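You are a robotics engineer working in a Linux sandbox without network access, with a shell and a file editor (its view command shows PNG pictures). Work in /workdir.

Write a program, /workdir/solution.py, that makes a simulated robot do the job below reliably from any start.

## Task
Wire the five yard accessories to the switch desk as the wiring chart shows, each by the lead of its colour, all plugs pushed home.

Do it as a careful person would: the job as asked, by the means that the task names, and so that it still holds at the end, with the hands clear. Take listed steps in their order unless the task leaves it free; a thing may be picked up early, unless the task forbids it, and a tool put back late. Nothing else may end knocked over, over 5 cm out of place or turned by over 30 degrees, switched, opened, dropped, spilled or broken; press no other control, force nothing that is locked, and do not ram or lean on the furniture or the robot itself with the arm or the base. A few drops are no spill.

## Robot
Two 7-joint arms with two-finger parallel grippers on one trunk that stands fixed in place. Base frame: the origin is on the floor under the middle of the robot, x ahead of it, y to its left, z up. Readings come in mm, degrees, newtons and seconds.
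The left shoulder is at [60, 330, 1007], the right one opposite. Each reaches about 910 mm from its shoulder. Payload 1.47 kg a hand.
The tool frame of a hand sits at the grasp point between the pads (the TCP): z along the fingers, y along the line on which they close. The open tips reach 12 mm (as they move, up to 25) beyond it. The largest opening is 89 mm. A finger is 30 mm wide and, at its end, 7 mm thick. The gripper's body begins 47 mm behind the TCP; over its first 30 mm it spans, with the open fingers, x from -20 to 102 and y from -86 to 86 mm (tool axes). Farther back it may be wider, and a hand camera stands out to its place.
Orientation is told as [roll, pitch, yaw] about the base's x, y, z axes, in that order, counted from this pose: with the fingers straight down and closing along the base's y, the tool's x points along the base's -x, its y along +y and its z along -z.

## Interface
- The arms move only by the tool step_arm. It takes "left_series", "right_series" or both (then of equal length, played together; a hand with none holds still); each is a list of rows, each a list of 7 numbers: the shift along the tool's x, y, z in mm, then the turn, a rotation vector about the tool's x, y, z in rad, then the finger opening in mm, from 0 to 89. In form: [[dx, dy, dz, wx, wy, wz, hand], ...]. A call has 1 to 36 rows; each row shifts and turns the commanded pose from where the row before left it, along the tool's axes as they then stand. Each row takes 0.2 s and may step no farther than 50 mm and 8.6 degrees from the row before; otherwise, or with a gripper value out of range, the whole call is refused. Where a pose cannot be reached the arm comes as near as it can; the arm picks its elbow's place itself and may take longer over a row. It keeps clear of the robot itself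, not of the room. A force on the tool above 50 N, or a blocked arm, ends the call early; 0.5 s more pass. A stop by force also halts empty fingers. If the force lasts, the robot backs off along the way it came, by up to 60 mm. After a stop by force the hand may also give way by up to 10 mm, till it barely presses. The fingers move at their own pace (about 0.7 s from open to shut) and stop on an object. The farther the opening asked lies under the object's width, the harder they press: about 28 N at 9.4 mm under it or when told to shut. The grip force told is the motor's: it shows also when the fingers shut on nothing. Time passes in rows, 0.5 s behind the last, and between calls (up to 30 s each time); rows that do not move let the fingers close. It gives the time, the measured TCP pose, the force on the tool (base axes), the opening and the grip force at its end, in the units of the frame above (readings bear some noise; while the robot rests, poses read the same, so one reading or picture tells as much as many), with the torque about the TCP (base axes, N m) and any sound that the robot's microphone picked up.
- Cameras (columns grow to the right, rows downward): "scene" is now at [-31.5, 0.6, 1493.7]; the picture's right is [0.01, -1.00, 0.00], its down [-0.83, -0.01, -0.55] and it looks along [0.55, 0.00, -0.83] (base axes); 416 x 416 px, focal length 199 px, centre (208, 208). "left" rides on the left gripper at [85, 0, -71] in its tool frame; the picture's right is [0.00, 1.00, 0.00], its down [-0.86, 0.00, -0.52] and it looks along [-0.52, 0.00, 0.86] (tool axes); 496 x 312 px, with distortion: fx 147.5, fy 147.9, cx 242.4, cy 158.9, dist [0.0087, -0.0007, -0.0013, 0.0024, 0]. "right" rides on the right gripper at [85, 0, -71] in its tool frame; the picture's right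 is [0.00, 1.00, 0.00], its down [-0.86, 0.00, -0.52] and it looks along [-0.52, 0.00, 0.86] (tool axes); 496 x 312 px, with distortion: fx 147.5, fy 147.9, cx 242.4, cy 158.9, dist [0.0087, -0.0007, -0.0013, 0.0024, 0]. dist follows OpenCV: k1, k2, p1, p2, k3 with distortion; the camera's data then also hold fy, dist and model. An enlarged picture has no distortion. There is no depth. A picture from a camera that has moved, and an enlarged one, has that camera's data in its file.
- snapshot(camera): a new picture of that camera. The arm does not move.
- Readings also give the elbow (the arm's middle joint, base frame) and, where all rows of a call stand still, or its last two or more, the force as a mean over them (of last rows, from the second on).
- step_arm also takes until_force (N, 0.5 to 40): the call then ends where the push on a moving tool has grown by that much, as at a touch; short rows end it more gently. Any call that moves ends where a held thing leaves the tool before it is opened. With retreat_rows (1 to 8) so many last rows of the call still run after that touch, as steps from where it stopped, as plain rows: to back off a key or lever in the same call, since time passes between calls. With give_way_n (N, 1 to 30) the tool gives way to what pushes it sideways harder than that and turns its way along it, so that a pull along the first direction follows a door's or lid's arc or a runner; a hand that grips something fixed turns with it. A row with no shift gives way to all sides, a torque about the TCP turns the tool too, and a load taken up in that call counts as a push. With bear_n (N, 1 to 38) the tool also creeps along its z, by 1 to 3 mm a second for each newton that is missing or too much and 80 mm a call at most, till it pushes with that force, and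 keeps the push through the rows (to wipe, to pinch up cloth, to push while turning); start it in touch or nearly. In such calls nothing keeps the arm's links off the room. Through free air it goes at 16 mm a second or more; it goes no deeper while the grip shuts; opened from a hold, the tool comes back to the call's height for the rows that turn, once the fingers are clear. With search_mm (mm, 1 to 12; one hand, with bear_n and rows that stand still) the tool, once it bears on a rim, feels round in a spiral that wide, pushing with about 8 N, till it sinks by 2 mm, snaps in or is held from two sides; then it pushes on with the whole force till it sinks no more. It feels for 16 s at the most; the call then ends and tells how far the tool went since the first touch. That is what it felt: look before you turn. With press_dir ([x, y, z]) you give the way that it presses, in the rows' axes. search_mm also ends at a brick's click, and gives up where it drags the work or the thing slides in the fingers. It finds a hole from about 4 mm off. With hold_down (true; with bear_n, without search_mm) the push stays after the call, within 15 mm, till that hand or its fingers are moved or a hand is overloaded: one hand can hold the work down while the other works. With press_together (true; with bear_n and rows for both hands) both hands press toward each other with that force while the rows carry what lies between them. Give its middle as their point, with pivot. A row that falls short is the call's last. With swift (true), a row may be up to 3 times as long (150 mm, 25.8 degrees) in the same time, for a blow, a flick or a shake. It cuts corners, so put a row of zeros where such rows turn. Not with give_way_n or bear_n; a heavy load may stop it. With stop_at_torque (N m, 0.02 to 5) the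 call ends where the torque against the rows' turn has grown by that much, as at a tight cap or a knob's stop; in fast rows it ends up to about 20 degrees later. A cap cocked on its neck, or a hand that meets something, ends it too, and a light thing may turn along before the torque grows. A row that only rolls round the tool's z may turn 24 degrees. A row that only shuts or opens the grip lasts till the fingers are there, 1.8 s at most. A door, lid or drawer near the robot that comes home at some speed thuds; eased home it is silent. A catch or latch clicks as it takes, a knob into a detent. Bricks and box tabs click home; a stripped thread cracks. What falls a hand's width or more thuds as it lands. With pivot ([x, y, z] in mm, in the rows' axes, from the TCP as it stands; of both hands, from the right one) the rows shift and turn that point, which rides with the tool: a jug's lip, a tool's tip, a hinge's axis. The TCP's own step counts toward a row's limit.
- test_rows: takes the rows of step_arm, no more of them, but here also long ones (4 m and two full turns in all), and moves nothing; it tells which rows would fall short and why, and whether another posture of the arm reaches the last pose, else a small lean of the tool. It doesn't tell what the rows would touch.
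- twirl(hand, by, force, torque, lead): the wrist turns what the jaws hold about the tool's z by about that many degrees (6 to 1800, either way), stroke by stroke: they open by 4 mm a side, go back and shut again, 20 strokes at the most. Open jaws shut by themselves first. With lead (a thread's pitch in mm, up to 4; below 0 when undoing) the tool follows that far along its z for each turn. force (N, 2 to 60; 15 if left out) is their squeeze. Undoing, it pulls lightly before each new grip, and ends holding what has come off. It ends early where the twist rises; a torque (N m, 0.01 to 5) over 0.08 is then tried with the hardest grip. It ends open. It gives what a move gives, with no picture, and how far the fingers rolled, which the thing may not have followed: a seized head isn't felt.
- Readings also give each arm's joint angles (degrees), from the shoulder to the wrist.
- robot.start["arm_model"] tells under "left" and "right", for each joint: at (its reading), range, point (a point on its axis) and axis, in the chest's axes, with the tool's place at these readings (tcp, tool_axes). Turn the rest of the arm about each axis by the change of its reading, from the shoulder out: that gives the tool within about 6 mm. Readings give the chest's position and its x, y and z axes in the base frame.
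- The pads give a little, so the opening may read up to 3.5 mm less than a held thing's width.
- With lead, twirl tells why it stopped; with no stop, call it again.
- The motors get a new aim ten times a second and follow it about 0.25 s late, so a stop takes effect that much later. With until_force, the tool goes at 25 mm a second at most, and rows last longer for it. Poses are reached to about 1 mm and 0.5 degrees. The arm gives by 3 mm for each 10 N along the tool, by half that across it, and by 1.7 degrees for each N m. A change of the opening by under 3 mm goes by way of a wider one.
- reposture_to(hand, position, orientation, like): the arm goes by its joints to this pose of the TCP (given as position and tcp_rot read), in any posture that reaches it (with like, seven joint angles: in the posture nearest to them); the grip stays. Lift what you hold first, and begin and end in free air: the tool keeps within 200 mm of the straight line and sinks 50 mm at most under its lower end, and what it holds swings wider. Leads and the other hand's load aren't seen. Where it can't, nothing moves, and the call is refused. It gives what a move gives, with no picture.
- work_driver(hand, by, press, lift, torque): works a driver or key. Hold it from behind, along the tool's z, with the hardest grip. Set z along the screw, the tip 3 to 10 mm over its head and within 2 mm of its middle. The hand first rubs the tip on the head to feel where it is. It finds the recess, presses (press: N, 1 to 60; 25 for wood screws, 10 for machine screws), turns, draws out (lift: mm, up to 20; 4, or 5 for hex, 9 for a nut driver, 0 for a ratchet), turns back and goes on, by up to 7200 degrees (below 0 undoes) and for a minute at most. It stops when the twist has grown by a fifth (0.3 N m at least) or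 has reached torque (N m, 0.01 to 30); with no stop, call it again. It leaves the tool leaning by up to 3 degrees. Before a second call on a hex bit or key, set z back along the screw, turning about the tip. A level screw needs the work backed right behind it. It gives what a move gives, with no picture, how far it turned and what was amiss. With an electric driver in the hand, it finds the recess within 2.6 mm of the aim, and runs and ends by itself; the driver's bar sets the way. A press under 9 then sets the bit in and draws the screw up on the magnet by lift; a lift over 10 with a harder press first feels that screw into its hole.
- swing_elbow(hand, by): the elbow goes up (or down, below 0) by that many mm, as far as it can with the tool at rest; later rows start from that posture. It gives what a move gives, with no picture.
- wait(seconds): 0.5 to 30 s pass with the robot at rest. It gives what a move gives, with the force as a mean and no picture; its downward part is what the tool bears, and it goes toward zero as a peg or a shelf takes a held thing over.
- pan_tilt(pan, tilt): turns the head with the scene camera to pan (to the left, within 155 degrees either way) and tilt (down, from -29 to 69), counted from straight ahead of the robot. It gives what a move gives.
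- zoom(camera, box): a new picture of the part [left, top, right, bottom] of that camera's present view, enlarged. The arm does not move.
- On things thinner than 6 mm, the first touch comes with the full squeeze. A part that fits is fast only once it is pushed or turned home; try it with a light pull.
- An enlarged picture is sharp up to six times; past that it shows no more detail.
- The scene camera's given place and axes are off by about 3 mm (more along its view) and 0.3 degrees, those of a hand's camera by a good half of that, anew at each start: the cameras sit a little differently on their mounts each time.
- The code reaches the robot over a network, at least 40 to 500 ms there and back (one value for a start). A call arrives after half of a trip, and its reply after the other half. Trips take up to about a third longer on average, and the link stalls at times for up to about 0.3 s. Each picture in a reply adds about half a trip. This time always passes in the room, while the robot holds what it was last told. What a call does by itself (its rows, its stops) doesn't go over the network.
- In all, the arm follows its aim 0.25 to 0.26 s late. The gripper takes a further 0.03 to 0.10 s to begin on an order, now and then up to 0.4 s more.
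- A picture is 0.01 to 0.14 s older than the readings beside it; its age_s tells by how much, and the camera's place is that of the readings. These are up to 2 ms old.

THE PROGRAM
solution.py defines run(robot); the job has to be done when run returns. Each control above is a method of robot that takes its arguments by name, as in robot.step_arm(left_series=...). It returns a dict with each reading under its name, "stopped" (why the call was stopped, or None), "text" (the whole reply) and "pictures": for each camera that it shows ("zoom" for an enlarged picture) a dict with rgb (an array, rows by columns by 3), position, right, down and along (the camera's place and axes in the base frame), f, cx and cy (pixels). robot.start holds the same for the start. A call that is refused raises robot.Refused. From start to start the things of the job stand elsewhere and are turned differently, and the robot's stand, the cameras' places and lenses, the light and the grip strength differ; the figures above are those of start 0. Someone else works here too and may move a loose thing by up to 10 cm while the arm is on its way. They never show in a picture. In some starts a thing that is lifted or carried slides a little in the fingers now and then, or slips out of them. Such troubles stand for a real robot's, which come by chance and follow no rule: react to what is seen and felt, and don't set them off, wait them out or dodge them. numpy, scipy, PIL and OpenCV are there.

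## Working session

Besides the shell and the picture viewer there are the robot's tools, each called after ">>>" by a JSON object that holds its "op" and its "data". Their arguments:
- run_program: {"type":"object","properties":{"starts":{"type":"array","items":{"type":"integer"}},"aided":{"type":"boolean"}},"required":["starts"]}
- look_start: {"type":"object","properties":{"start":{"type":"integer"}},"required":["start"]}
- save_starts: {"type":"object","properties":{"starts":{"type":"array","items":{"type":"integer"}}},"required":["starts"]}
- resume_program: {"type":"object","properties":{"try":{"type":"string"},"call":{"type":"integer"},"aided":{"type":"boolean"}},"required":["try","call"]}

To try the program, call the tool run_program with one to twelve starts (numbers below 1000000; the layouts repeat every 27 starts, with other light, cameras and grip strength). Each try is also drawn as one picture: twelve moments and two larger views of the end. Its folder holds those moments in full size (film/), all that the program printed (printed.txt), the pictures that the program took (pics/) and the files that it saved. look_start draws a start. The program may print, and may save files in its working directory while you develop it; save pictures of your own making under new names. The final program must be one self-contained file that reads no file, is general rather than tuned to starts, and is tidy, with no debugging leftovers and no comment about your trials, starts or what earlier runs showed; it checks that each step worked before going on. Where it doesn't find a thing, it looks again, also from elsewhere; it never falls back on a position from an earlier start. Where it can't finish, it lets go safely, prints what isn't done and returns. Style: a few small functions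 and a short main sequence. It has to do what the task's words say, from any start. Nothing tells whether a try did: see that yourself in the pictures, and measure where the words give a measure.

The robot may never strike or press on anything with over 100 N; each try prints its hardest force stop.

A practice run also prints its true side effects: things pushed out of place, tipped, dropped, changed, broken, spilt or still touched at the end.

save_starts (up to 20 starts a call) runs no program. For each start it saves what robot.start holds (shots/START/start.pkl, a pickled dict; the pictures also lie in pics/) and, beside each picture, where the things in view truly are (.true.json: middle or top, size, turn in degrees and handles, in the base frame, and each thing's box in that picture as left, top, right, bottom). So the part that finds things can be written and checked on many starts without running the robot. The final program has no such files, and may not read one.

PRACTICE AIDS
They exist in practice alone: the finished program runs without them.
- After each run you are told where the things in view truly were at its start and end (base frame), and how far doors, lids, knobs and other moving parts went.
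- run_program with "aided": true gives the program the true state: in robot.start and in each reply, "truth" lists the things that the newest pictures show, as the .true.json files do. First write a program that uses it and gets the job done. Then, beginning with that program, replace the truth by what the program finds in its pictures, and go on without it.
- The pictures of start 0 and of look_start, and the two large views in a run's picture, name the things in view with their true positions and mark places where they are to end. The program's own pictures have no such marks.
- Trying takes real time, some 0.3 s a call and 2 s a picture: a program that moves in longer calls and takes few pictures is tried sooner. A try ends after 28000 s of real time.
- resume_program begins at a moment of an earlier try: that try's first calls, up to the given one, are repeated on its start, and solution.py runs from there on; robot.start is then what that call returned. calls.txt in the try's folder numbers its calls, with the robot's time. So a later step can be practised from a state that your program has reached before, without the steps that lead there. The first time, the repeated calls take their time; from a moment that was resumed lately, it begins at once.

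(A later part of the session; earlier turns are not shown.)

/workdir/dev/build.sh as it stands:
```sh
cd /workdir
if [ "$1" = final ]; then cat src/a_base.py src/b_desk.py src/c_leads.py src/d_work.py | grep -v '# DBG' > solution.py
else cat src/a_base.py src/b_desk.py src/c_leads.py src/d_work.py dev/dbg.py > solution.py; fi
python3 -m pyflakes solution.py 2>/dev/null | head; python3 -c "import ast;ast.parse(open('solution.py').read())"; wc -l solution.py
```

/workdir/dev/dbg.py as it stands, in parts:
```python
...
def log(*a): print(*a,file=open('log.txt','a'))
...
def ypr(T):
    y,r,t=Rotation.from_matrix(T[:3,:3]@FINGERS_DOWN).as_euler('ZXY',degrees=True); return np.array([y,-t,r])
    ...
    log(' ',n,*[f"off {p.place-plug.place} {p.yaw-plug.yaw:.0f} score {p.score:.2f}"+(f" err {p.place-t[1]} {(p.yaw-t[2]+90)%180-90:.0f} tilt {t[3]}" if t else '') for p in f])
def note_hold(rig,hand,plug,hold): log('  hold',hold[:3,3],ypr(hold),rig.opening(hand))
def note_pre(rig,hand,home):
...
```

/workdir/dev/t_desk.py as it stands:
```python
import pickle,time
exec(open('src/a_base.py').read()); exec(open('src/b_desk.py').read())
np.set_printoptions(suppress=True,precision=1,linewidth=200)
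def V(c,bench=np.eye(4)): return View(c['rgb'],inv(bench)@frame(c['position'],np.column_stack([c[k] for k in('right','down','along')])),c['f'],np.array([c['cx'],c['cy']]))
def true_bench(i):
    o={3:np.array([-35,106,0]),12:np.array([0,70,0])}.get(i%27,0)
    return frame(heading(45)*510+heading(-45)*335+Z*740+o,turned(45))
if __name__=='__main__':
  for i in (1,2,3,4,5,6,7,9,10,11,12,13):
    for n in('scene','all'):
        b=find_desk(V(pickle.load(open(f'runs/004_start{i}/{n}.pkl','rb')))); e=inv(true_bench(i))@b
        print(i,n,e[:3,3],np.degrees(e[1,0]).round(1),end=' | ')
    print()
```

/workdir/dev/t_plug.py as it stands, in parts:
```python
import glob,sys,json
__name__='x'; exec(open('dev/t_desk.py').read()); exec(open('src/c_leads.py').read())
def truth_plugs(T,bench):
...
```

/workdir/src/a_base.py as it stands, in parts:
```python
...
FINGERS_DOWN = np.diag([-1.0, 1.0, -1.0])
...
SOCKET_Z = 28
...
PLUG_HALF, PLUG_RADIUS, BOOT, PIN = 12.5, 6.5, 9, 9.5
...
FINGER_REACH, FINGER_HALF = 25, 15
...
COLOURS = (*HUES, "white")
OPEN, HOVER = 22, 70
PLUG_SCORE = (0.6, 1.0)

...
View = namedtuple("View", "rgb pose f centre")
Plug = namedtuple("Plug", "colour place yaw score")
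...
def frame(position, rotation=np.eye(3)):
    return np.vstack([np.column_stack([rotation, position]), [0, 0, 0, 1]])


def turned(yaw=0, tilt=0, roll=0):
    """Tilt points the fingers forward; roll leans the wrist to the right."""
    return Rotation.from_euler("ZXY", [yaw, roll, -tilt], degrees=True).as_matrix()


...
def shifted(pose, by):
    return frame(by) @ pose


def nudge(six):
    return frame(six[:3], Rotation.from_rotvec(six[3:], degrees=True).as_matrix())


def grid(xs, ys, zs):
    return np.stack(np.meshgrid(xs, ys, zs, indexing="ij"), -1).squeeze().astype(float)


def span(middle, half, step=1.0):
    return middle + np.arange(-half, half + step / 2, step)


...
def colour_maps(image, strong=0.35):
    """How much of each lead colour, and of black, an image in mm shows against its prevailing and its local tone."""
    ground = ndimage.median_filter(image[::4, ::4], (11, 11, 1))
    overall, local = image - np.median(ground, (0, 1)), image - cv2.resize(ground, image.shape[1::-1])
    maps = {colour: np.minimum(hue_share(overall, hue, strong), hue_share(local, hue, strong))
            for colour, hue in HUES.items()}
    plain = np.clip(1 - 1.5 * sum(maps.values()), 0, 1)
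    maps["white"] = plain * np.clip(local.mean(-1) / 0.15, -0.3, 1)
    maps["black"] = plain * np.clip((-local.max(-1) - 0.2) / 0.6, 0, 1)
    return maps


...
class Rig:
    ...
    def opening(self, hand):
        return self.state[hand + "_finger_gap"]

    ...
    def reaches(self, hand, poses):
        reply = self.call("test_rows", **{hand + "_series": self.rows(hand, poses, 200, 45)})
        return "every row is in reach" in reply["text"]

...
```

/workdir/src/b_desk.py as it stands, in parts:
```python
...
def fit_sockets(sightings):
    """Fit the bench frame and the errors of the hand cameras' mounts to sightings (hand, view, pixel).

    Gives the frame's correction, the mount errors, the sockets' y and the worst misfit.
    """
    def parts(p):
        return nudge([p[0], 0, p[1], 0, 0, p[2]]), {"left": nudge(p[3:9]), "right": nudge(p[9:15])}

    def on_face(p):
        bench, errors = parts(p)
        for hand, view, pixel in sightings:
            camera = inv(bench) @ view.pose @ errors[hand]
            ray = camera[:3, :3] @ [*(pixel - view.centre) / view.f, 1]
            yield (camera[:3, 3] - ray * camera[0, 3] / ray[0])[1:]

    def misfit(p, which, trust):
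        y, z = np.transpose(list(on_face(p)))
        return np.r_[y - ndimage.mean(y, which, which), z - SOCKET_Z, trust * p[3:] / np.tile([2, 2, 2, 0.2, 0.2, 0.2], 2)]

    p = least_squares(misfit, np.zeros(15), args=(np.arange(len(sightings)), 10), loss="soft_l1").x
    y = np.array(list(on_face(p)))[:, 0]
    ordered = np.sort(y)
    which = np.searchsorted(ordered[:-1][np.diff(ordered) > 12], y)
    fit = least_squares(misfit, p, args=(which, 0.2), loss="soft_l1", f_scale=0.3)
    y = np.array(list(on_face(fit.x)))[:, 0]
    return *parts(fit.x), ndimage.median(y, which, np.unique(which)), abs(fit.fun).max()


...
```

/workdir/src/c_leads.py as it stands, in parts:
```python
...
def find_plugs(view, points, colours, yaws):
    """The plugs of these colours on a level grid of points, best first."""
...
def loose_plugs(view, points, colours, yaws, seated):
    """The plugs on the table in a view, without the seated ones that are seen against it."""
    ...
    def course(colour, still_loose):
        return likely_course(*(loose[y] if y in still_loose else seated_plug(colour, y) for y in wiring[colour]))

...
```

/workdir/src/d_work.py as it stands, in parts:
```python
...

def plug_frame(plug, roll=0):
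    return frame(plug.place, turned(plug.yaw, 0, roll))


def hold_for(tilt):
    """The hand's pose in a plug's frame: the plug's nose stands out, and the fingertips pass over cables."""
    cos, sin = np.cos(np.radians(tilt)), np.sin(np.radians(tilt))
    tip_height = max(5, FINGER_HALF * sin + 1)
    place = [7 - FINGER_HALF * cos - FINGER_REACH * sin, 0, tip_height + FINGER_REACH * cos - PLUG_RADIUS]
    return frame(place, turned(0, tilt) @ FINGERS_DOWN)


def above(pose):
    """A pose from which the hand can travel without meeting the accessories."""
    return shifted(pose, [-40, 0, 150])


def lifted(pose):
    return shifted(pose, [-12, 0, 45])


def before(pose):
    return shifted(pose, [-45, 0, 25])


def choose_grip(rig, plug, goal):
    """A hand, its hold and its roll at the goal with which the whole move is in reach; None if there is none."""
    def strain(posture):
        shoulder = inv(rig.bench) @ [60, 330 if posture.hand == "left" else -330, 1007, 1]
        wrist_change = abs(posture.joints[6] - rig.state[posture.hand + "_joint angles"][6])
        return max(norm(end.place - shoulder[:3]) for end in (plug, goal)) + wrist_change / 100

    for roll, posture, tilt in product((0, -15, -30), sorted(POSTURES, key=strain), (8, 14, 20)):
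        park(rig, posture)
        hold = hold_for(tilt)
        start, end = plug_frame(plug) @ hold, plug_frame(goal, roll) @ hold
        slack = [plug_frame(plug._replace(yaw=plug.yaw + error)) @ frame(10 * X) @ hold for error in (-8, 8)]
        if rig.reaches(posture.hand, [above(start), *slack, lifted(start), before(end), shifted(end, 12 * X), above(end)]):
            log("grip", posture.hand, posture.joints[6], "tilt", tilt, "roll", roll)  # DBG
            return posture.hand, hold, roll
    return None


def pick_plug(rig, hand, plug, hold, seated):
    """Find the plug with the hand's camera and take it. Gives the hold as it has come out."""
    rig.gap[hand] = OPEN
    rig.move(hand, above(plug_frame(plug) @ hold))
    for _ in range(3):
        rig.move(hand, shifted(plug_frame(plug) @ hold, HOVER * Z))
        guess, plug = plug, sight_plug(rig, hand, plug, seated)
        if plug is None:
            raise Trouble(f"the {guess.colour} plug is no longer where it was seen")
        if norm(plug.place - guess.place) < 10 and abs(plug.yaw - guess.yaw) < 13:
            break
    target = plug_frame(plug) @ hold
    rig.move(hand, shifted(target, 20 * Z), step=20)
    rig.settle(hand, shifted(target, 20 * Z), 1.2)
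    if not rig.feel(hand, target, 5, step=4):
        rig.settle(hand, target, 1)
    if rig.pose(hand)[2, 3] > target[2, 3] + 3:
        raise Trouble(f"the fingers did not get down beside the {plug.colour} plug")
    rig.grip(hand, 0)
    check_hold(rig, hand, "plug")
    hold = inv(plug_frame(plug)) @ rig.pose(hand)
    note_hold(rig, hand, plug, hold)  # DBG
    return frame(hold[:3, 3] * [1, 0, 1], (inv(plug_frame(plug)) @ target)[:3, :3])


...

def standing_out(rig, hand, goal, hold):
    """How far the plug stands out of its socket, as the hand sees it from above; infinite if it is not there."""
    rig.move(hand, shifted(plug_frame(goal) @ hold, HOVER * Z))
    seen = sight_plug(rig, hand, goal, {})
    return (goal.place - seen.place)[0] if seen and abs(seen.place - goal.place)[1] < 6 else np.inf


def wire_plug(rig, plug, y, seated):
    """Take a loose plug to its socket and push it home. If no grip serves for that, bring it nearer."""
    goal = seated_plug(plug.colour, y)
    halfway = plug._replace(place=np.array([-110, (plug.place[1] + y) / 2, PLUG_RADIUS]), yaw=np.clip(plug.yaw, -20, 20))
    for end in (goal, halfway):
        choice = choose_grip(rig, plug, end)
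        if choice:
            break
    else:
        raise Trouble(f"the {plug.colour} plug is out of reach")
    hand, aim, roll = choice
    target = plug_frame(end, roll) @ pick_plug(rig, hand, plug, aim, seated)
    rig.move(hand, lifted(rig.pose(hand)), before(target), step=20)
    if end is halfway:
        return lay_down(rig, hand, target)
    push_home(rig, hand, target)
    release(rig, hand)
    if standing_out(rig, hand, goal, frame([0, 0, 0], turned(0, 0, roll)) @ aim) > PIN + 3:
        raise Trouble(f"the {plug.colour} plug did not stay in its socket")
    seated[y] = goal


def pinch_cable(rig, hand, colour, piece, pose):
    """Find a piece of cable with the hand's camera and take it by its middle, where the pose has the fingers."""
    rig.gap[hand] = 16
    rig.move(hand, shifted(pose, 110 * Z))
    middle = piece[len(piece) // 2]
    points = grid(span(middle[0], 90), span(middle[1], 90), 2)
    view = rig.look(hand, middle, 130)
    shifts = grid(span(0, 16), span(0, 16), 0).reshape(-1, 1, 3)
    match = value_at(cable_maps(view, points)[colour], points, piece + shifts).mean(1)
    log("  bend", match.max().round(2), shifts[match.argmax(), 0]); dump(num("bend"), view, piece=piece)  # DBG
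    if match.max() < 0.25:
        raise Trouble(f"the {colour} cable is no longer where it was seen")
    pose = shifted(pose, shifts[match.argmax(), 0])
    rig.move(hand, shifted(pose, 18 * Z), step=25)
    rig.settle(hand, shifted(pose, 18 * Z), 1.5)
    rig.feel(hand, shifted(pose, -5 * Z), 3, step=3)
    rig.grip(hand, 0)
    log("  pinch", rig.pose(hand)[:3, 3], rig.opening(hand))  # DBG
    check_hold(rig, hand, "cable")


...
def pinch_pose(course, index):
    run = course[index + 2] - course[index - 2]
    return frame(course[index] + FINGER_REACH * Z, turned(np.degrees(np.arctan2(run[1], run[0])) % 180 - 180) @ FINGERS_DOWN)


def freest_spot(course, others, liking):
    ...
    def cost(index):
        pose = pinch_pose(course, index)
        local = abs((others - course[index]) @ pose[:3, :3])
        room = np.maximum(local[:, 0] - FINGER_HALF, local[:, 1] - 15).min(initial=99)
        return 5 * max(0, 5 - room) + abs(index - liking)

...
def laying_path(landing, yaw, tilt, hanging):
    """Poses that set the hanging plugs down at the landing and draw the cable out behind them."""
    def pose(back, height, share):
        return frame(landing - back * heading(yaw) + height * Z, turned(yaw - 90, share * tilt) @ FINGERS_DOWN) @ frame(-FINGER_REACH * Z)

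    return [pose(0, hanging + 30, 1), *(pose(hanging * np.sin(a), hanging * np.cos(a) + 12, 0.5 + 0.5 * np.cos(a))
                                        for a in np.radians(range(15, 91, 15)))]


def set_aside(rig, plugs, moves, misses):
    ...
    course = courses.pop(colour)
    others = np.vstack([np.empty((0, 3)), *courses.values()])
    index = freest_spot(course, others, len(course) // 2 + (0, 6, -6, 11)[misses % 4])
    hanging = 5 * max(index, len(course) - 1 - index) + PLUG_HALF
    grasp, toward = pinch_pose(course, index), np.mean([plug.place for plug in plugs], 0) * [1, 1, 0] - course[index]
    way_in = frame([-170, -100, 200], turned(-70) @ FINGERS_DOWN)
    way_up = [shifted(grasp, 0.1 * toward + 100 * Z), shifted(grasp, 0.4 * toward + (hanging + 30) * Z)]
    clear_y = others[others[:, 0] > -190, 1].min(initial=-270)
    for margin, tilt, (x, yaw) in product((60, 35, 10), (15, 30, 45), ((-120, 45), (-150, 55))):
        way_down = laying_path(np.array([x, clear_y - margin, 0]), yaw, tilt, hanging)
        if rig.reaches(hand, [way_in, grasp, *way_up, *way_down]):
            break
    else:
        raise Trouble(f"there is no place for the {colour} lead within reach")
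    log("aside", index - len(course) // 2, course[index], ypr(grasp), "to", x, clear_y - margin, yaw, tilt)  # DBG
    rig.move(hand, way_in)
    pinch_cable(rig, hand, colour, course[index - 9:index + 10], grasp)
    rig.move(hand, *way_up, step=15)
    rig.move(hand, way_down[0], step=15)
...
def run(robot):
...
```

View /workdir/dev/m.png

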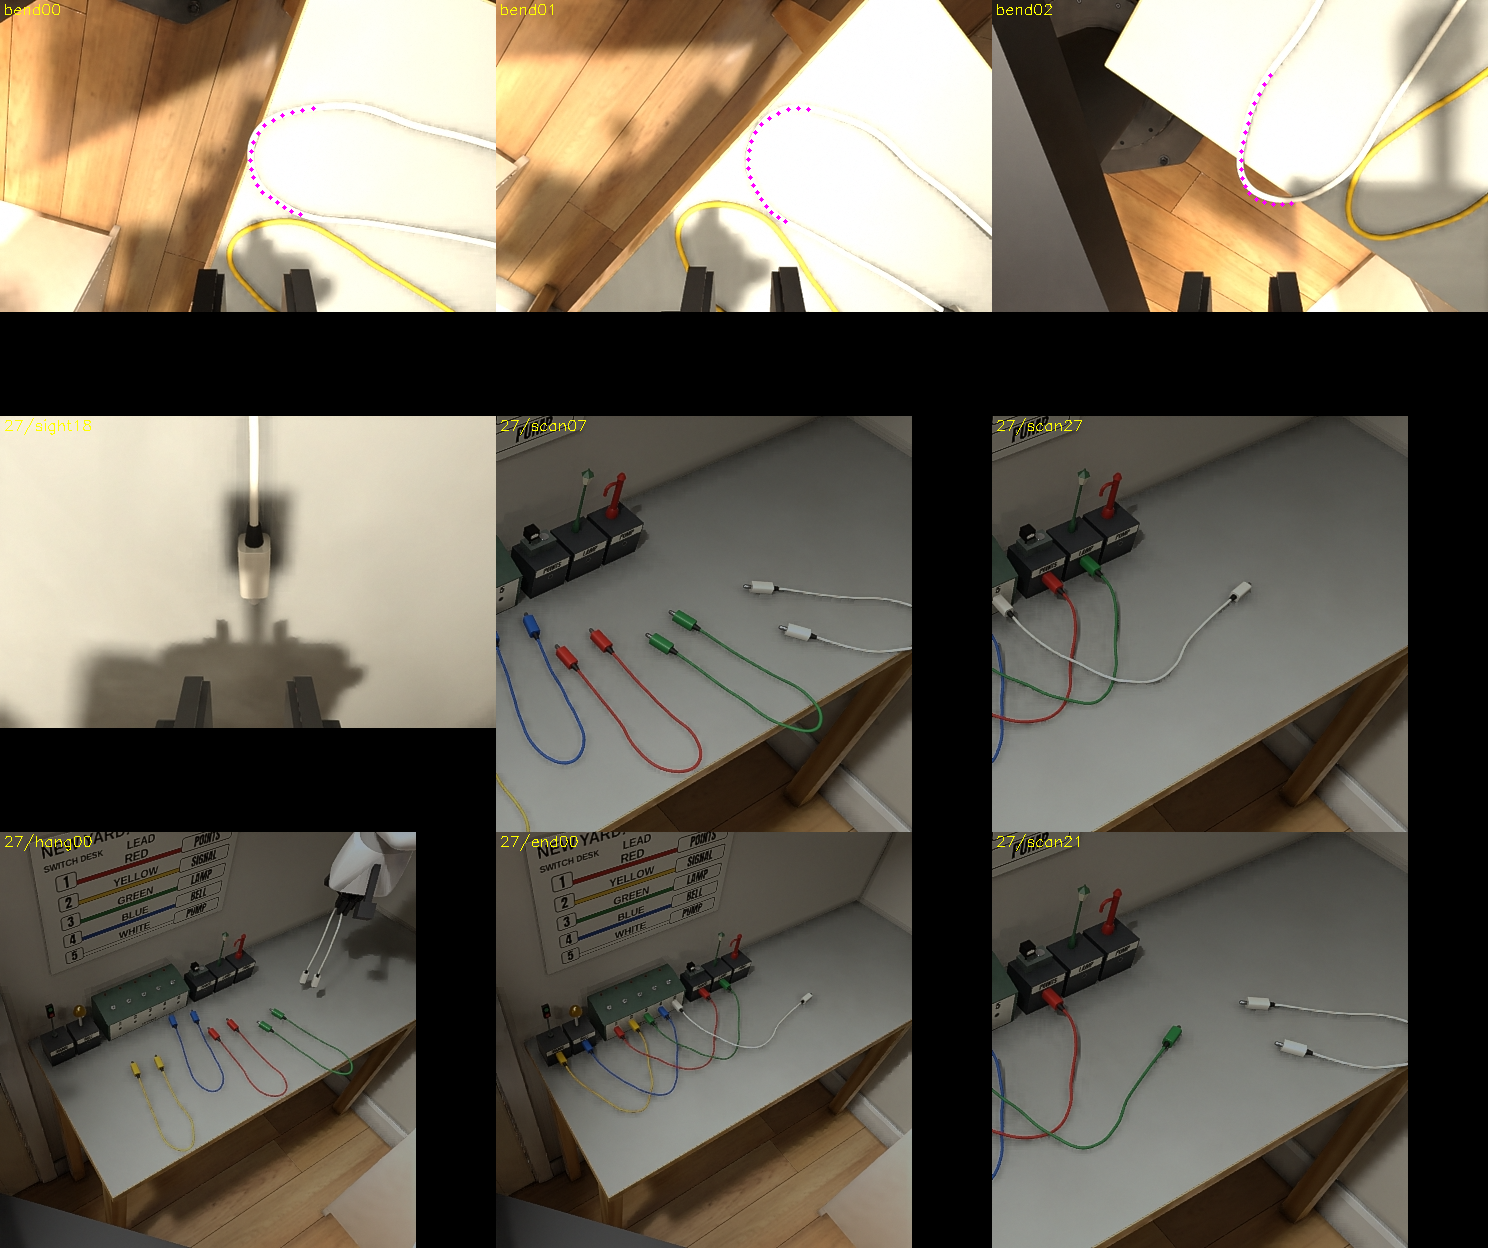

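```bash
cd /workdir; r=runs/019_start27; awk '($1>=64 && $1<=67) || ($2>100 && $2<106) || ($2>126 && $2<160)' $r/moves.txt | sed 's/J \[[^]]*\] el \[[^]]*\]//' | cut -c1-330; grep -A3 -n "^sight00\|hold" $r/log.txt >/dev/null; awk '$2>170 && $2<182' $r/moves.txt | sed 's/J \[[^]]*\] el \[[^]]*\]//' | cut -c1-250
```

```text
64 75.4 step_arm right [-291.2  162.8   43.8] [-70.8   0.2   0.1] F [-0.1 -0.1 -0.7] gap 15.9  None []
65 77.4 step_arm right [-293.6  163.8   27.8] [-70.3  -0.2  -0.2] F [-0.4 -0.6 -0.1] gap 15.9  stopped in row 7 (right hand): the force on the tool changed by as much as was asked; the commanded pose now lies on the row's line, as far along as the tool got ["stopped in row 7 (right hand): the force on the tool changed by as much
66 78.8 step_arm right [-293.6  163.8   27.8] [-70.3  -0.2  -0.2] F [-0.9 -0.4  0.2] gap 0.1  None []
67 80.1 step_arm right [-293.9  164.    28.3] [-70.3  -0.3  -0.2] F [-0.9  0.8  1.4] gap 22.1  None []
79 101.2 step_arm right [-283.4  156.    44. ] [-48.1   0.    0.2] F [-0.1 -0.6 -0.1] gap 15.9  None []
80 102.0 step_arm right [-285.2  153.9   43.3] [-48.2  -0.1   0.1] F [ 0.3 -0.1  0.1] gap 15.9  None []
81 104.0 step_arm right [-286.2  152.5   27.8] [-48.2  -0.1   0.1] F [ 0.2 -0.2  1. ] gap 15.9  stopped in row 7 (right hand): the force on the tool changed by as much as was asked; the commanded pose now lies on the row's line, as far along as the tool got ["stopped in row 7 (right hand): the force on the tool changed by as muc
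82 105.5 step_arm right [-286.6  152.7   27.7] [-48.2   0.1  -0.4] F [-0.1 -0.1  0.1] gap 0.0  None []
93 128.3 step_arm right [-294.   181.3  137.9] [-143.5   -0.    -0.1] F [ 0.6  0.3 -0.6] gap 15.9  None []
95 130.0 step_arm right [-291.6  181.7   41.4] [-143.5    0.1   -0.1] F [-0.1 -0.6  0. ] gap 15.9  None []
96 131.6 step_arm right [-290.4  180.7   42. ] [-143.5   -0.     0. ] F [0.7 0.3 0.2] gap 15.9  None []
97 133.8 step_arm right [-288.6  179.8   25.2] [-143.5   -0.     0. ] F [-0.3 -0.3  0.3] gap 15.9  stopped in row 8 (right hand): the force on the tool changed by as much as was asked; the commanded pose now lies on the row's line, as far along as the tool got ["stopped in row 8 (right hand): the force on the tool changed by as 
98 135.0 step_arm right [-289.1  178.7   25. ] [-143.5   -0.     0. ] F [0.  1.3 0.4] gap 3.0  None []
99 139.4 step_arm right [-221.4  183.6  284.8] [-143.5   -0.1    0. ] F [ 0.7 -0.1 -0.9] gap 3.0  None []
100 147.4 step_arm right [-122.9 -340.2  280.3] [-45.1  15.3   0.4] F [-0.6 -0.4  0. ] gap 3.0  None []
103 157.1 step_arm right [-283.7 -503.7   46.5] [-44.7   7.8  -0.2] F [-1.1  0.4 -0.6] gap 3.0  None []
104 157.9 step_arm right [-283.4 -504.2   37.1] [-44.8   7.4  -0.3] F [-0.4  0.  -0.2] gap 3.0  None []
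105 159.1 step_arm right [-283.6 -504.3   37. ] [-44.8   7.4  -0.3] F [-0.  -0.4 -1. ] gap 21.7  None []
113 174.2 step_arm left [-154.7   44.9  181.4] [-10.2   7.7   0.1] F [ 1.  -1.1  0.9] gap 21.4  None []
114 175.4 step_arm left [-115.7   45.8   99. ] [-9.7  8.1 -0.1] F [ 0.1 -0.3  0.1] gap 21.4  None []
116 177.0 step_arm left [-115.4   44.9   48.1] [-13.    8.1   0.2] F [ 0.1 -0.   0. ] gap 21.4  None []
117 177.8 step_arm left [-115.1   46.    49. ] [-13.1   8.   -0.3] F [ 0.1 -0.3 -0.5] gap 21.4  None []
118 179.4 step_arm left [-114.8   45.4   31.7] [-13.    8.1   0.2] F [-0.6  0.1 -0.3] gap 21.4  None []
119 180.2 step_arm left [-115.3   46.3   29.7] [-13.    8.1   0.1] F [ 0.5 -0.8 -0.7] gap 21.4  None []
120 181.5 step_arm left [-115.3   46.5   29.9] [-13.1   8.   -0.3] F [0.5 0.6 0.5] gap 13.3  None []
```

```bash
cd /workdir; cat > dev/t_det.py <<'E'
import glob,sys,json
from multiprocessing import Pool
__name__='x'; exec(open('dev/t_desk.py').read()); exec(open('src/c_leads.py').read())
def LV(f):
    p=pickle.load(open(f,'rb')); return View(p['rgb'],p['pose'],p['f'],p['centre']),p
def sight(f):
    v,p=LV(f); g=Plug(*p['plug']); T=[t for t in p['truth'] if t[0]==g.colour and norm(t[1]-g.place)<16]
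    if not T: return None
    t=T[0]; fs=find_plugs(v,grid(span(g.place[0],70),span(g.place[1],70),g.place[2]),[g.colour],span(g.yaw,30,3))
    s=next((q for q in fs if norm(q.place-g.place)<22),None)
    if s is None: return f,g.colour,0,99,99,0
    return f,g.colour,s.score,norm((s.place-t[1])[:2]),abs((s.yaw-t[2]+90)%180-90),max([q.score for q in fs if all(norm(q.place-u[1])>25 for u in p['truth'] if u[0]==g.colour)]+[0])
def scan(f):
    v,p=LV(f); y=p['y']; T=p['truth']
    if not T or v.pose[2,3]<500: return []
    sd={i:Plug(t[0],t[1],0,0) for i,t in enumerate(T) if t[1][2]>22}
    fs=[q for q in loose_plugs(v,grid(span(-150,180),span(y,230),PLUG_RADIUS),COLOURS,range(-180,180,10),sd) if abs(q.place[1]-y)<200]; o=[]; used=[]
    for t in T:
        if t[1][2]<22 and abs(t[1][1]-y)<190:
            c=[q for q in fs if q.colour==t[0] and norm((q.place-t[1])[:2])<10][:1]; used+=[id(q) for q in c]
            o.append((f,t[0],1,c[0].score if c else 0,abs((c[0].yaw-t[2]+90)%180-90) if c else 0,t[1].round()))
    return o+[(f,q.colour,0,q.score,0,q.place) for q in fs if id(q) not in used]
import multiprocessing as mp
def pmap(fn,xs):
    global FN; FN=fn
    import concurrent.futures as cf
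    with cf.ThreadPoolExecutor(4) as ex: return list(ex.map(fn,xs))
pat=sys.argv[2:] 
if 'h' in sys.argv[1]:
    R=[r for r in pmap(sight,[f for q in pat for f in sorted(glob.glob(f'runs/{q}*/sight*.pkl'))]) if r]
    for c in COLOURS:
        r=[x for x in R if x[1]==c]; a=np.array([x[2:] for x in r])
        if len(r): print(c,len(r),'score',np.percentile(a[:,0],[0,10,50]).round(2).tolist(),'err',np.percentile(a[:,1],[50,90,100]).round(1).tolist(),'yaw',np.percentile(a[:,2],[50,100]).round().tolist(),'false',a[:,3].max().round(2),[x[0][5:-4] for x in r if x[2]<.8 or x[3]>4][:4])
if 's' in sys.argv[1]:
    step=int(''.join(c for c in sys.argv[1] if c.isdigit()) or 1)
    R=sum(pmap(scan,[f for q in pat for f in sorted(glob.glob(f'runs/{q}*/scan*.pkl'))][::step]),[])
    for c in COLOURS:
        t=sorted([x for x in R if x[1]==c and x[2]],key=lambda x:x[3]); f=sorted([x for x in R if x[1]==c and not x[2]],key=lambda x:-x[3])
        print(c,len(t),'true',[(x[0][5:-4],round(x[3],2)) for x in t[:2]],round(t[len(t)//2][3],2),'yaw',round(max(x[4] for x in t)),'false',[(x[0][5:-4],round(x[3],2),x[5][:2]) for x in f[:2]])
E
nproc; time python3 dev/t_det.py hs3 019; python3 dev/t_plug.py s | cut -c1-200
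```

```text
2
red 4 score [1.59, 1.59, 1.6] err [1.8, 2.0, 2.1] yaw [1.0, 1.0] false 0.72 []
yellow 4 score [1.59, 1.59, 1.63] err [1.3, 1.8, 2.0] yaw [0.0, 2.0] false 0.78 []
green 4 score [1.1, 1.14, 1.32] err [1.5, 1.5, 1.5] yaw [1.0, 1.0] false 0.73 []
blue 4 score [1.35, 1.42, 1.62] err [2.1, 2.5, 2.6] yaw [0.0, 1.0] false 0.53 []
white 4 score [0.44, 0.44, 0.98] err [10.0, 19.4, 19.5] yaw [11.0, 22.0] false 1.04 ['019_start27/sight18', '019_start27/sight19']
red 6 true [('019_start27/scan09', np.float64(1.36)), ('019_start27/scan03', np.float64(1.36))] 1.4 yaw 1 false [('019_start27/scan00', np.float64(1.52), array([-101., -103.])), ('019_start27/scan06', np.float64(1.51), array([-101., -103.]))]
yellow 4 true [('019_start27/scan00', np.float64(1.42)), ('019_start27/scan06', np.float64(1.44))] 1.45 yaw 2 false [('019_start27/scan18', np.float64(0.69), array([-37.,  28.])), ('019_start27/scan24', np.float64(0.68), array([-65.,  35.]))]
green 7 true [('019_start27/scan21', np.float64(1.28)), ('019_start27/scan15', np.float64(1.28))] 1.29 yaw 4 false [('019_start27/scan03', np.float64(0.71), array([-161., -279.])), ('019_start27/scan09', np.float64(0.7), array([-161., -279.]))]
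blue 5 true [('019_start27/scan12', np.float64(1.37)), ('019_start27/scan06', np.float64(1.44))] 1.47 yaw 4 false [('019_start27/scan09', np.float64(1.29), array([-40., -98.])), ('019_start27/scan03', np.float64(1.27), array([-40., -98.]))]
white 9 true [('019_start27/scan27', np.float64(1.51)), ('019_start27/scan09', np.float64(1.54))] 1.6 yaw 7 false [('019_start27/scan24', np.float64(1.03), array([ -8., 119.])), ('019_start27/scan12', np.float64(0.98), array([ -7., 119.]))]
1 r1.20 r1.18 y1.12 y1.08 g1.00 g0.98 b1.37 b1.21 w1.42 w1.59 | false ['w0.82@-292,-242', 'w0.81@-291,97', 'w0.80@-291,7', 'w0.75@-291,159']
2 r1.15 r1.15 y1.09 y1.10 g1.09 g1.13 b1.36 b1.04 w1.55 w1.67 | false ['w0.84@-174,86', 'w0.81@-292,-309', 'w0.79@-292,-59', 'w0.76@-291,-337']
3 r1.03 r1.02 y1.19 y1.23 g0.88 g0.93 b1.15 b0.94 w1.78 w1.69 | false ['b0.94@-47,-81', 'w0.87@-10,-225', 'w0.82@-102,219', 'w0.78@-10,-277']
4 r1.07 r1.16 y1.16 y1.14 g0.90 g0.94 b1.20 b1.13 w1.63 w1.61 | false ['w0.90@-9,114', 'w0.82@-120,146', 'w0.77@-295,258', 'w0.77@-294,-256']
5 r1.37 r1.01 y1.20 y1.07 g1.01 g1.01 b1.24 b1.09 w1.60 w1.61 | false ['b0.92@-32,-80', 'w0.82@-295,-239', 'w0.80@-296,-308', 'w0.76@-295,157']
6 r1.09 r1.13 y1.18 y1.12 g0.89 g0.92 b1.15 b1.14 w1.69 w1.71 | false ['w0.87@-296,-86', 'w0.84@-10,246', 'w0.83@-281,248', 'w0.79@-292,6']
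7 r1.13 r1.19 y1.18 y1.22 g0.89 g0.95 b1.20 b1.16 w1.75 w1.78 | false ['w0.86@-57,88', 'w0.84@-287,-105', 'w0.83@-69,139', 'w0.80@-288,2']
9 r1.20 r1.17 y0.94 y0.97 g0.91 g0.91 b1.34 b1.37 w1.63 w1.56 | false ['w0.85@-310,-296', 'w0.79@-294,-27', 'w0.74@-310,-316', 'w0.72@-293,-190']
10 r1.25 r1.29 y1.10 y1.17 g0.99 g1.00 b0.72 b1.07 w1.64 w1.54 | false ['w0.80@-291,158', 'w0.79@-292,-128', 'w0.78@-310,204', 'w0.78@-292,-206']
11 r1.07 r1.14 y1.17 y1.24 g0.79 g0.77 b1.16 b1.19 w1.61 w1.69 | false ['w0.90@-75,179', 'w0.88@-13,-223', 'w0.85@-14,-171', 'w0.84@-297,-68']
12 r1.15 r1.14 y0.94 y1.09 g0.90 g0.91 b1.15 b1.16 w1.51 w1.47 | false ['w0.81@-10,148', 'w0.79@-83,155', 'w0.74@-113,206', 'w0.73@-5,-232']
13 r1.07 r1.18 y1.23 y1.29 g0.86 g0.89 b1.12 b1.16 w1.81 w1.70 | false ['w0.88@-292,-152', 'w0.87@-291,-212', 'w0.82@-291,-362', 'w0.82@-292,66']
3.2039310932159424
real	0m17.355s
user	0m32.502s
sys	0m0.584s
```

```bash
cd /workdir; python3 - <<'E'
s=open('src/a_base.py').read()
old=s[s.index('    maps["white"] = plain * np.clip(local.mean'):s.index('    return maps\n')]
new='''    light = cv2.morphologyEx(cv2.blur(image.mean(-1), (3, 3)), cv2.MORPH_TOPHAT, np.ones((21, 21), np.uint8))
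    dark = cv2.morphologyEx(image.max(-1), cv2.MORPH_BLACKHAT, np.ones((13, 13), np.uint8))
    maps["white"] = plain * np.clip(np.maximum(local.mean(-1), light - 0.1) / 0.15, -0.3, 1)
    maps["black"] = plain * np.clip((np.minimum(-local.max(-1), dark + 0.1) - 0.2) / 0.6, 0, 1)
'''
s=s.replace(old,new); open('src/a_base.py','w').write(s)
s=open('dev/t_det.py').read()
s=s.replace("if t[1][2]<22 and abs(t[1][1]-y)<190:","if t[1][2]<22 and abs(t[1][1]-y)<210:").replace("            o.append((f,t[0],1,","            if abs(t[1][1]-y)<190: o.append((f,t[0],1,").replace("round(x[3],2)","round(float(x[3]),2)").replace("x[5][:2])","x[5][:2].tolist())").replace("x[0][5:-4]","x[0][5:-4].replace('_start','_')")
open('dev/t_det.py','w').write(s)
E
python3 dev/t_det.py hs3 019; python3 dev/t_plug.py s | cut -c1-120
```

```text
red 4 score [1.59, 1.59, 1.6] err [1.8, 2.0, 2.1] yaw [1.0, 1.0] false 0.72 []
yellow 4 score [1.59, 1.59, 1.63] err [1.3, 1.8, 2.0] yaw [0.0, 2.0] false 0.78 []
green 4 score [1.14, 1.17, 1.32] err [1.5, 2.0, 2.2] yaw [1.0, 1.0] false 0.73 []
blue 4 score [1.35, 1.42, 1.62] err [2.1, 2.5, 2.6] yaw [0.0, 1.0] false 0.53 []
white 4 score [1.31, 1.32, 1.35] err [0.7, 1.0, 1.1] yaw [2.0, 2.0] false 0.95 []
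red 6 true [('019_27/scan09', 1.36), ('019_27/scan03', 1.36)] 1.4 yaw 1 false [('019_27/scan21', 0.64, [-92.0, -134.0]), ('019_27/scan00', 0.63, [-137.0, -106.0])]
yellow 4 true [('019_27/scan00', 1.42), ('019_27/scan06', 1.44)] 1.45 yaw 2 false [('019_27/scan18', 0.69, [-37.0, 28.0]), ('019_27/scan24', 0.68, [-65.0, 35.0])]
green 7 true [('019_27/scan21', 1.28), ('019_27/scan15', 1.28)] 1.29 yaw 4 false [('019_27/scan03', 0.71, [-161.0, -279.0]), ('019_27/scan09', 0.7, [-161.0, -279.0])]
blue 5 true [('019_27/scan12', 1.37), ('019_27/scan06', 1.44)] 1.47 yaw 4 false [('019_27/scan18', 0.68, [-122.0, -6.0]), ('019_27/scan00', 0.64, [-72.0, -84.0])]
white 9 true [('019_27/scan27', 1.53), ('019_27/scan09', 1.56)] 1.64 yaw 4 false [('019_27/scan06', 0.97, [-104.0, -87.0]), ('019_27/scan00', 0.97, [-76.0, -92.0])]
1 r1.20 r1.18 y1.12 y1.08 g1.00 g0.98 b1.37 b1.21 w1.48 w1.62 | false ['w0.81@-291,96', 'w0.79@-49,-79', 'w0.77@-240,-12
2 r1.15 r1.15 y1.09 y1.10 g1.09 g1.13 b1.36 b1.04 w1.60 w1.60 | false ['w0.87@-110,-81', 'w0.83@-169,-103', 'w0.81@-285,
3 r1.03 r1.02 y1.19 y1.23 g0.88 g0.93 b1.15 b0.94 w1.79 w1.71 | false ['w1.00@-161,-53', 'b0.94@-47,-81', 'w0.87@-11,-22
4 r1.07 r1.16 y1.16 y1.14 g0.90 g0.94 b1.20 b1.13 w1.67 w1.62 | false ['w0.87@-288,-251', 'w0.82@-120,146', 'w0.82@-309,
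5 r1.37 r1.01 y1.20 y1.07 g1.01 g1.01 b1.24 b1.09 w1.64 w1.65 | false ['w1.16@-122,-80', 'b0.92@-32,-80', 'w0.88@-193,-7
6 r1.09 r1.13 y1.18 y1.12 g0.89 g0.92 b1.15 b1.14 w1.70 w1.76 | false ['w1.02@-134,-157', 'w0.93@-115,-166', 'w0.85@-310
7 r1.13 r1.19 y1.18 y1.22 g0.89 g0.95 b1.20 b1.16 w1.78 w1.82 | false ['w0.97@-145,-115', 'w0.87@-116,-173', 'w0.87@-111
9 r1.20 r1.17 y0.94 y0.97 g0.91 g0.91 b1.34 b1.37 w1.64 w1.54 | false ['w0.93@-84,-80', 'w0.91@-310,-274', 'w0.83@-310,-
10 r1.25 r1.29 y1.10 y1.17 g0.99 g1.00 b0.72 b1.07 w1.66 w1.57 | false ['w0.80@-125,-82', 'w0.76@-291,164', 'w0.76@-6,-2
11 r1.07 r1.14 y1.17 y1.24 g0.79 g0.77 b1.16 b1.19 w1.65 w1.79 | false ['w0.90@-75,179', 'w0.85@-63,129', 'w0.80@-13,-22
12 r1.15 r1.14 y0.94 y1.09 g0.90 g0.91 b1.15 b1.16 w1.62 w1.56 | false ['w0.97@-310,-201', 'w0.95@-310,-189', 'w0.85@-31
13 r1.07 r1.18 y1.23 y1.29 g0.86 g0.89 b1.12 b1.16 w1.84 w1.71 | false ['w1.00@-310,226', 'w0.86@-310,128', 'w0.85@-310,
2.1898372173309326
```

```bash
cd /workdir; sed -i 's/light = cv2.morphologyEx(cv2.blur(image.mean(-1), (3, 3))/light = cv2.morphologyEx(cv2.blur(image.max(-1), (3, 3))/' src/a_base.py; python3 dev/t_det.py hs3 019 | grep white; python3 dev/t_plug.py s | cut -c50-120
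```

```text
white 4 score [1.32, 1.34, 1.41] err [0.7, 1.0, 1.1] yaw [2.0, 2.0] false 0.93 []
white 9 true [('019_27/scan27', 1.53), ('019_27/scan09', 1.56)] 1.64 yaw 4 false [('019_27/scan06', 0.88, [-290.0, 251.0]), ('019_27/scan18', 0.87, [-290.0, 251.0])]
 w1.47 w1.62 | false ['w0.81@-291,97', 'w0.78@-291,7', 'w0.77@-292,-242
 w1.60 w1.70 | false ['w0.89@-110,-81', 'w0.86@-285,-326', 'w0.83@-174,
 w1.79 w1.71 | false ['b0.94@-47,-81', 'w0.87@-11,-225', 'w0.82@-102,21
 w1.67 w1.62 | false ['w0.91@-288,-250', 'w0.82@-120,146', 'w0.78@-124,
 w1.64 w1.64 | false ['w1.17@-124,-80', 'b0.92@-32,-80', 'w0.88@-193,-7
 w1.70 w1.73 | false ['w1.08@-128,-159', 'w0.78@-292,23', 'w0.78@-282,2
 w1.78 w1.81 | false ['w0.85@-57,88', 'w0.83@-69,139', 'w0.80@-287,-147
 w1.64 w1.56 | false ['w0.92@-310,-271', 'w0.87@-310,-329', 'w0.86@-289
7 w1.65 w1.56 | false ['w0.79@-291,159', 'w0.78@-295,-168', 'w0.77@-310
9 w1.65 w1.79 | false ['w0.90@-75,179', 'w0.85@-63,129', 'w0.80@-13,-22
6 w1.62 w1.56 | false ['w0.81@-83,155', 'w0.77@-113,207', 'w0.70@-295,-
6 w1.85 w1.71 | false ['w0.97@-310,227', 'w0.89@-310,151', 'w0.88@-310,
```

```bash
cd /workdir; python3 - <<'E'
s=open('src/b_desk.py').read()
s=s.replace('''    y = np.array(list(on_face(p)))[:, 0]
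    ordered''','''    y, z = np.transpose(list(on_face(p)))
    in_row = abs(z - SOCKET_Z) < 5
    sightings, y = [sighting for sighting, kept in zip(sightings, in_row) if kept], y[in_row]
    ordered''')
open('src/b_desk.py','w').write(s)
s=open('src/a_base.py').read()
s=s.replace("PLUG_SCORE = (0.6, 1.0)","PLUG_SCORE = (0.8, 1.2)")
open('src/a_base.py','w').write(s)
s=open('src/d_work.py').read()
s=s.replace('''        hold = hold_for(tilt)
        start, end = plug_frame(plug) @ hold, plug_frame(goal, roll) @ hold
        slack = [plug_frame(plug._replace(yaw=plug.yaw + error)) @ frame(10 * X) @ hold for error in (-8, 8)]
        if rig.reaches(posture.hand, [above(start), *slack, lifted(start), before(end), shifted(end, 12 * X), above(end)]):
            log("grip", posture.hand, posture.joints[6], "tilt", tilt, "roll", roll)  # DBG
            return posture.hand, hold, roll
''','''        hold = rolled(0.4 * roll) @ hold_for(tilt)
        start, end = plug_frame(plug) @ hold, plug_frame(goal) @ rolled(0.6 * roll) @ hold
        hovers = [plug_frame(plug) @ frame([5, side, HOVER], turned(side)) @ hold for side in (-8, 8)]
        if rig.reaches(posture.hand, [above(start), *hovers, start, lifted(start), before(end), shifted(end, 12 * X),
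                                      shifted(end, [5, 0, HOVER]), above(end)]):
            log("grip", posture.hand, posture.joints[6], "tilt", tilt, "roll", roll)  # DBG
            return posture.hand, hold, plug_frame(goal) @ rolled(0.6 * roll)
''').replace("A hand, its hold and its roll at the goal with which","A hand, its hold and the plug's frame at the goal with which")
s=s.replace('''def plug_frame(plug, roll=0):
    return frame(plug.place, turned(plug.yaw, 0, roll))
''','''def plug_frame(plug):
    return frame(plug.place, turned(plug.yaw))


def rolled(angle):
    return nudge([0, 0, 0, angle, 0, 0])
''')
s=s.replace('''    return frame(hold[:3, 3] * [1, 0, 1], (inv(plug_frame(plug)) @ target)[:3, :3])''','''    return hold @ frame((inv(target) @ rig.pose(hand))[:3, 3] * [1, 0, 1])''').replace('''    hold = inv(plug_frame(plug)) @ rig.pose(hand)
    note_hold(rig, hand, plug, hold)  # DBG
''','''    note_hold(rig, hand, plug, inv(target) @ rig.pose(hand))  # DBG
''')
s=s.replace('''    hand, aim, roll = choice
    target = plug_frame(end, roll) @ pick_plug(rig, hand, plug, aim, seated)''','''    hand, hold, end_frame = choice
    target = end_frame @ pick_plug(rig, hand, plug, hold, seated)''')
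s=s.replace("standing_out(rig, hand, goal, frame([0, 0, 0], turned(0, 0, roll)) @ aim)","standing_out(rig, hand, goal, end_frame @ hold)")
s=s.replace('''def standing_out(rig, hand, goal, hold):''','''def standing_out(rig, hand, goal, home):''').replace("shifted(plug_frame(goal) @ hold, HOVER * Z))\n    seen","shifted(home, HOVER * Z))\n    seen")
s=s.replace("rig.gap[hand] = 16\n","rig.gap[hand] = OPEN\n")
s=s.replace('''    return frame(course[index] + FINGER_REACH * Z, turned(np.degrees(np.arctan2(run[1], run[0])) % 180 - 180) @ FINGERS_DOWN)''','''    yaw = np.degrees(np.arctan2(run[1], run[0])) % 180 - 180
    return frame(course[index - 3:index + 4].mean(0) + FINGER_REACH * Z, turned(yaw) @ FINGERS_DOWN)''')
s=s.replace("local = abs((others - course[index]) @ pose[:3, :3])","local = abs((others - pose[:3, 3]) @ pose[:3, :3])").replace("local[:, 1] - 15)","local[:, 1] - OPEN / 2 - 7)")
s=s.replace("pose(hanging * np.sin(a), hanging * np.cos(a) + 12,","pose(0.85 * hanging * np.sin(a), 0.9 * hanging * np.cos(a) + 12,")
s=s.replace('''        way_down = laying_path(np.array([x, clear_y - margin, 0]), yaw, tilt, hanging)
        if rig.reaches(hand, [way_in, grasp, *way_up, *way_down]):''','''        landing = np.array([x, clear_y - margin, 0])
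        way_down = laying_path(landing, yaw, tilt, hanging)
        regrasp = frame(landing + 100 * Z, turned(-45, 8) @ FINGERS_DOWN)
        if rig.reaches(hand, [way_in, grasp, *way_up, *way_down, regrasp]):''')
s=s.replace("((-120, 45), (-150, 55))","((-125, 45), (-160, 55))")
open('src/d_work.py','w').write(s)
s=open('dev/dbg.py').read()
s=s.replace("def note_hold(rig,hand,plug,hold): log('  hold',hold[:3,3],ypr(hold),rig.opening(hand))","def note_hold(rig,hand,plug,hold): log('  hold',hold[:3,3],rig.opening(hand))")
open('dev/dbg.py','w').write(s)
E
cat > dev/brief.sh <<'E'
# brief.sh run-prefix : condensed logs
cd /workdir
for r in runs/$1*; do echo "== $r"; python3 - $r <<'P'
import sys,re
o=[]
for l in open(sys.argv[1]+'/log.txt'):
    l=l.rstrip()
    if l.startswith('survey'):
        m=re.match(r'survey (\d+) \[(.*?)\] (\S+) .*\[(.*?)\]$',l); o.append(f'survey {m[1]} n={len(m[2].split())} fit {m[3]} [{m[4]}]')
    elif l.startswith('scan'):
        sc=l.split()[0]
        if 'BAD' in l: o.append(l[:260])
    elif l.startswith('plan'):
        m=re.match(r'plan (\S+) (\w+) \[\s*(\S+)\s+(\S+).*\] (\S+) -> (\S+)',l); o.append(f'{sc} c{m[1]} {m[2]}({m[3][:-1]},{m[4][:-1]},{float(m[5]):.0f})->{m[6]}')
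    elif l.startswith('grip'): w=l.split(); o[-1]+=f' {w[1][0].upper()}{"+" if int(w[2])>0 else ""} t{w[4]}'+(f' r{w[6]}' if w[6]!='0' else '')
    elif l.startswith('  sight'):
        m=re.search(r'score (\S+)',l)
        if not m or float(m[1])<1.0: o[-1]+=' |'+l.split()[0]+(' '+m[1] if m else ' none')
    elif l.startswith('  push'):
        if int(l.split()[1])>1 or (l.split()[1]=='0' and 'False' in l): o[-1]+=' |'+l.strip()
    elif l.startswith(('  pre','  hold')): pass
    elif l.startswith(('  bend','  pinch','TROUBLE','  ')): o[-1]+=' |'+l.strip()[:150]
    else: o.append(l[:260])
print('\n'.join(o))
P
done
E
bash dev/build.sh
```

```text
936 solution.py
```

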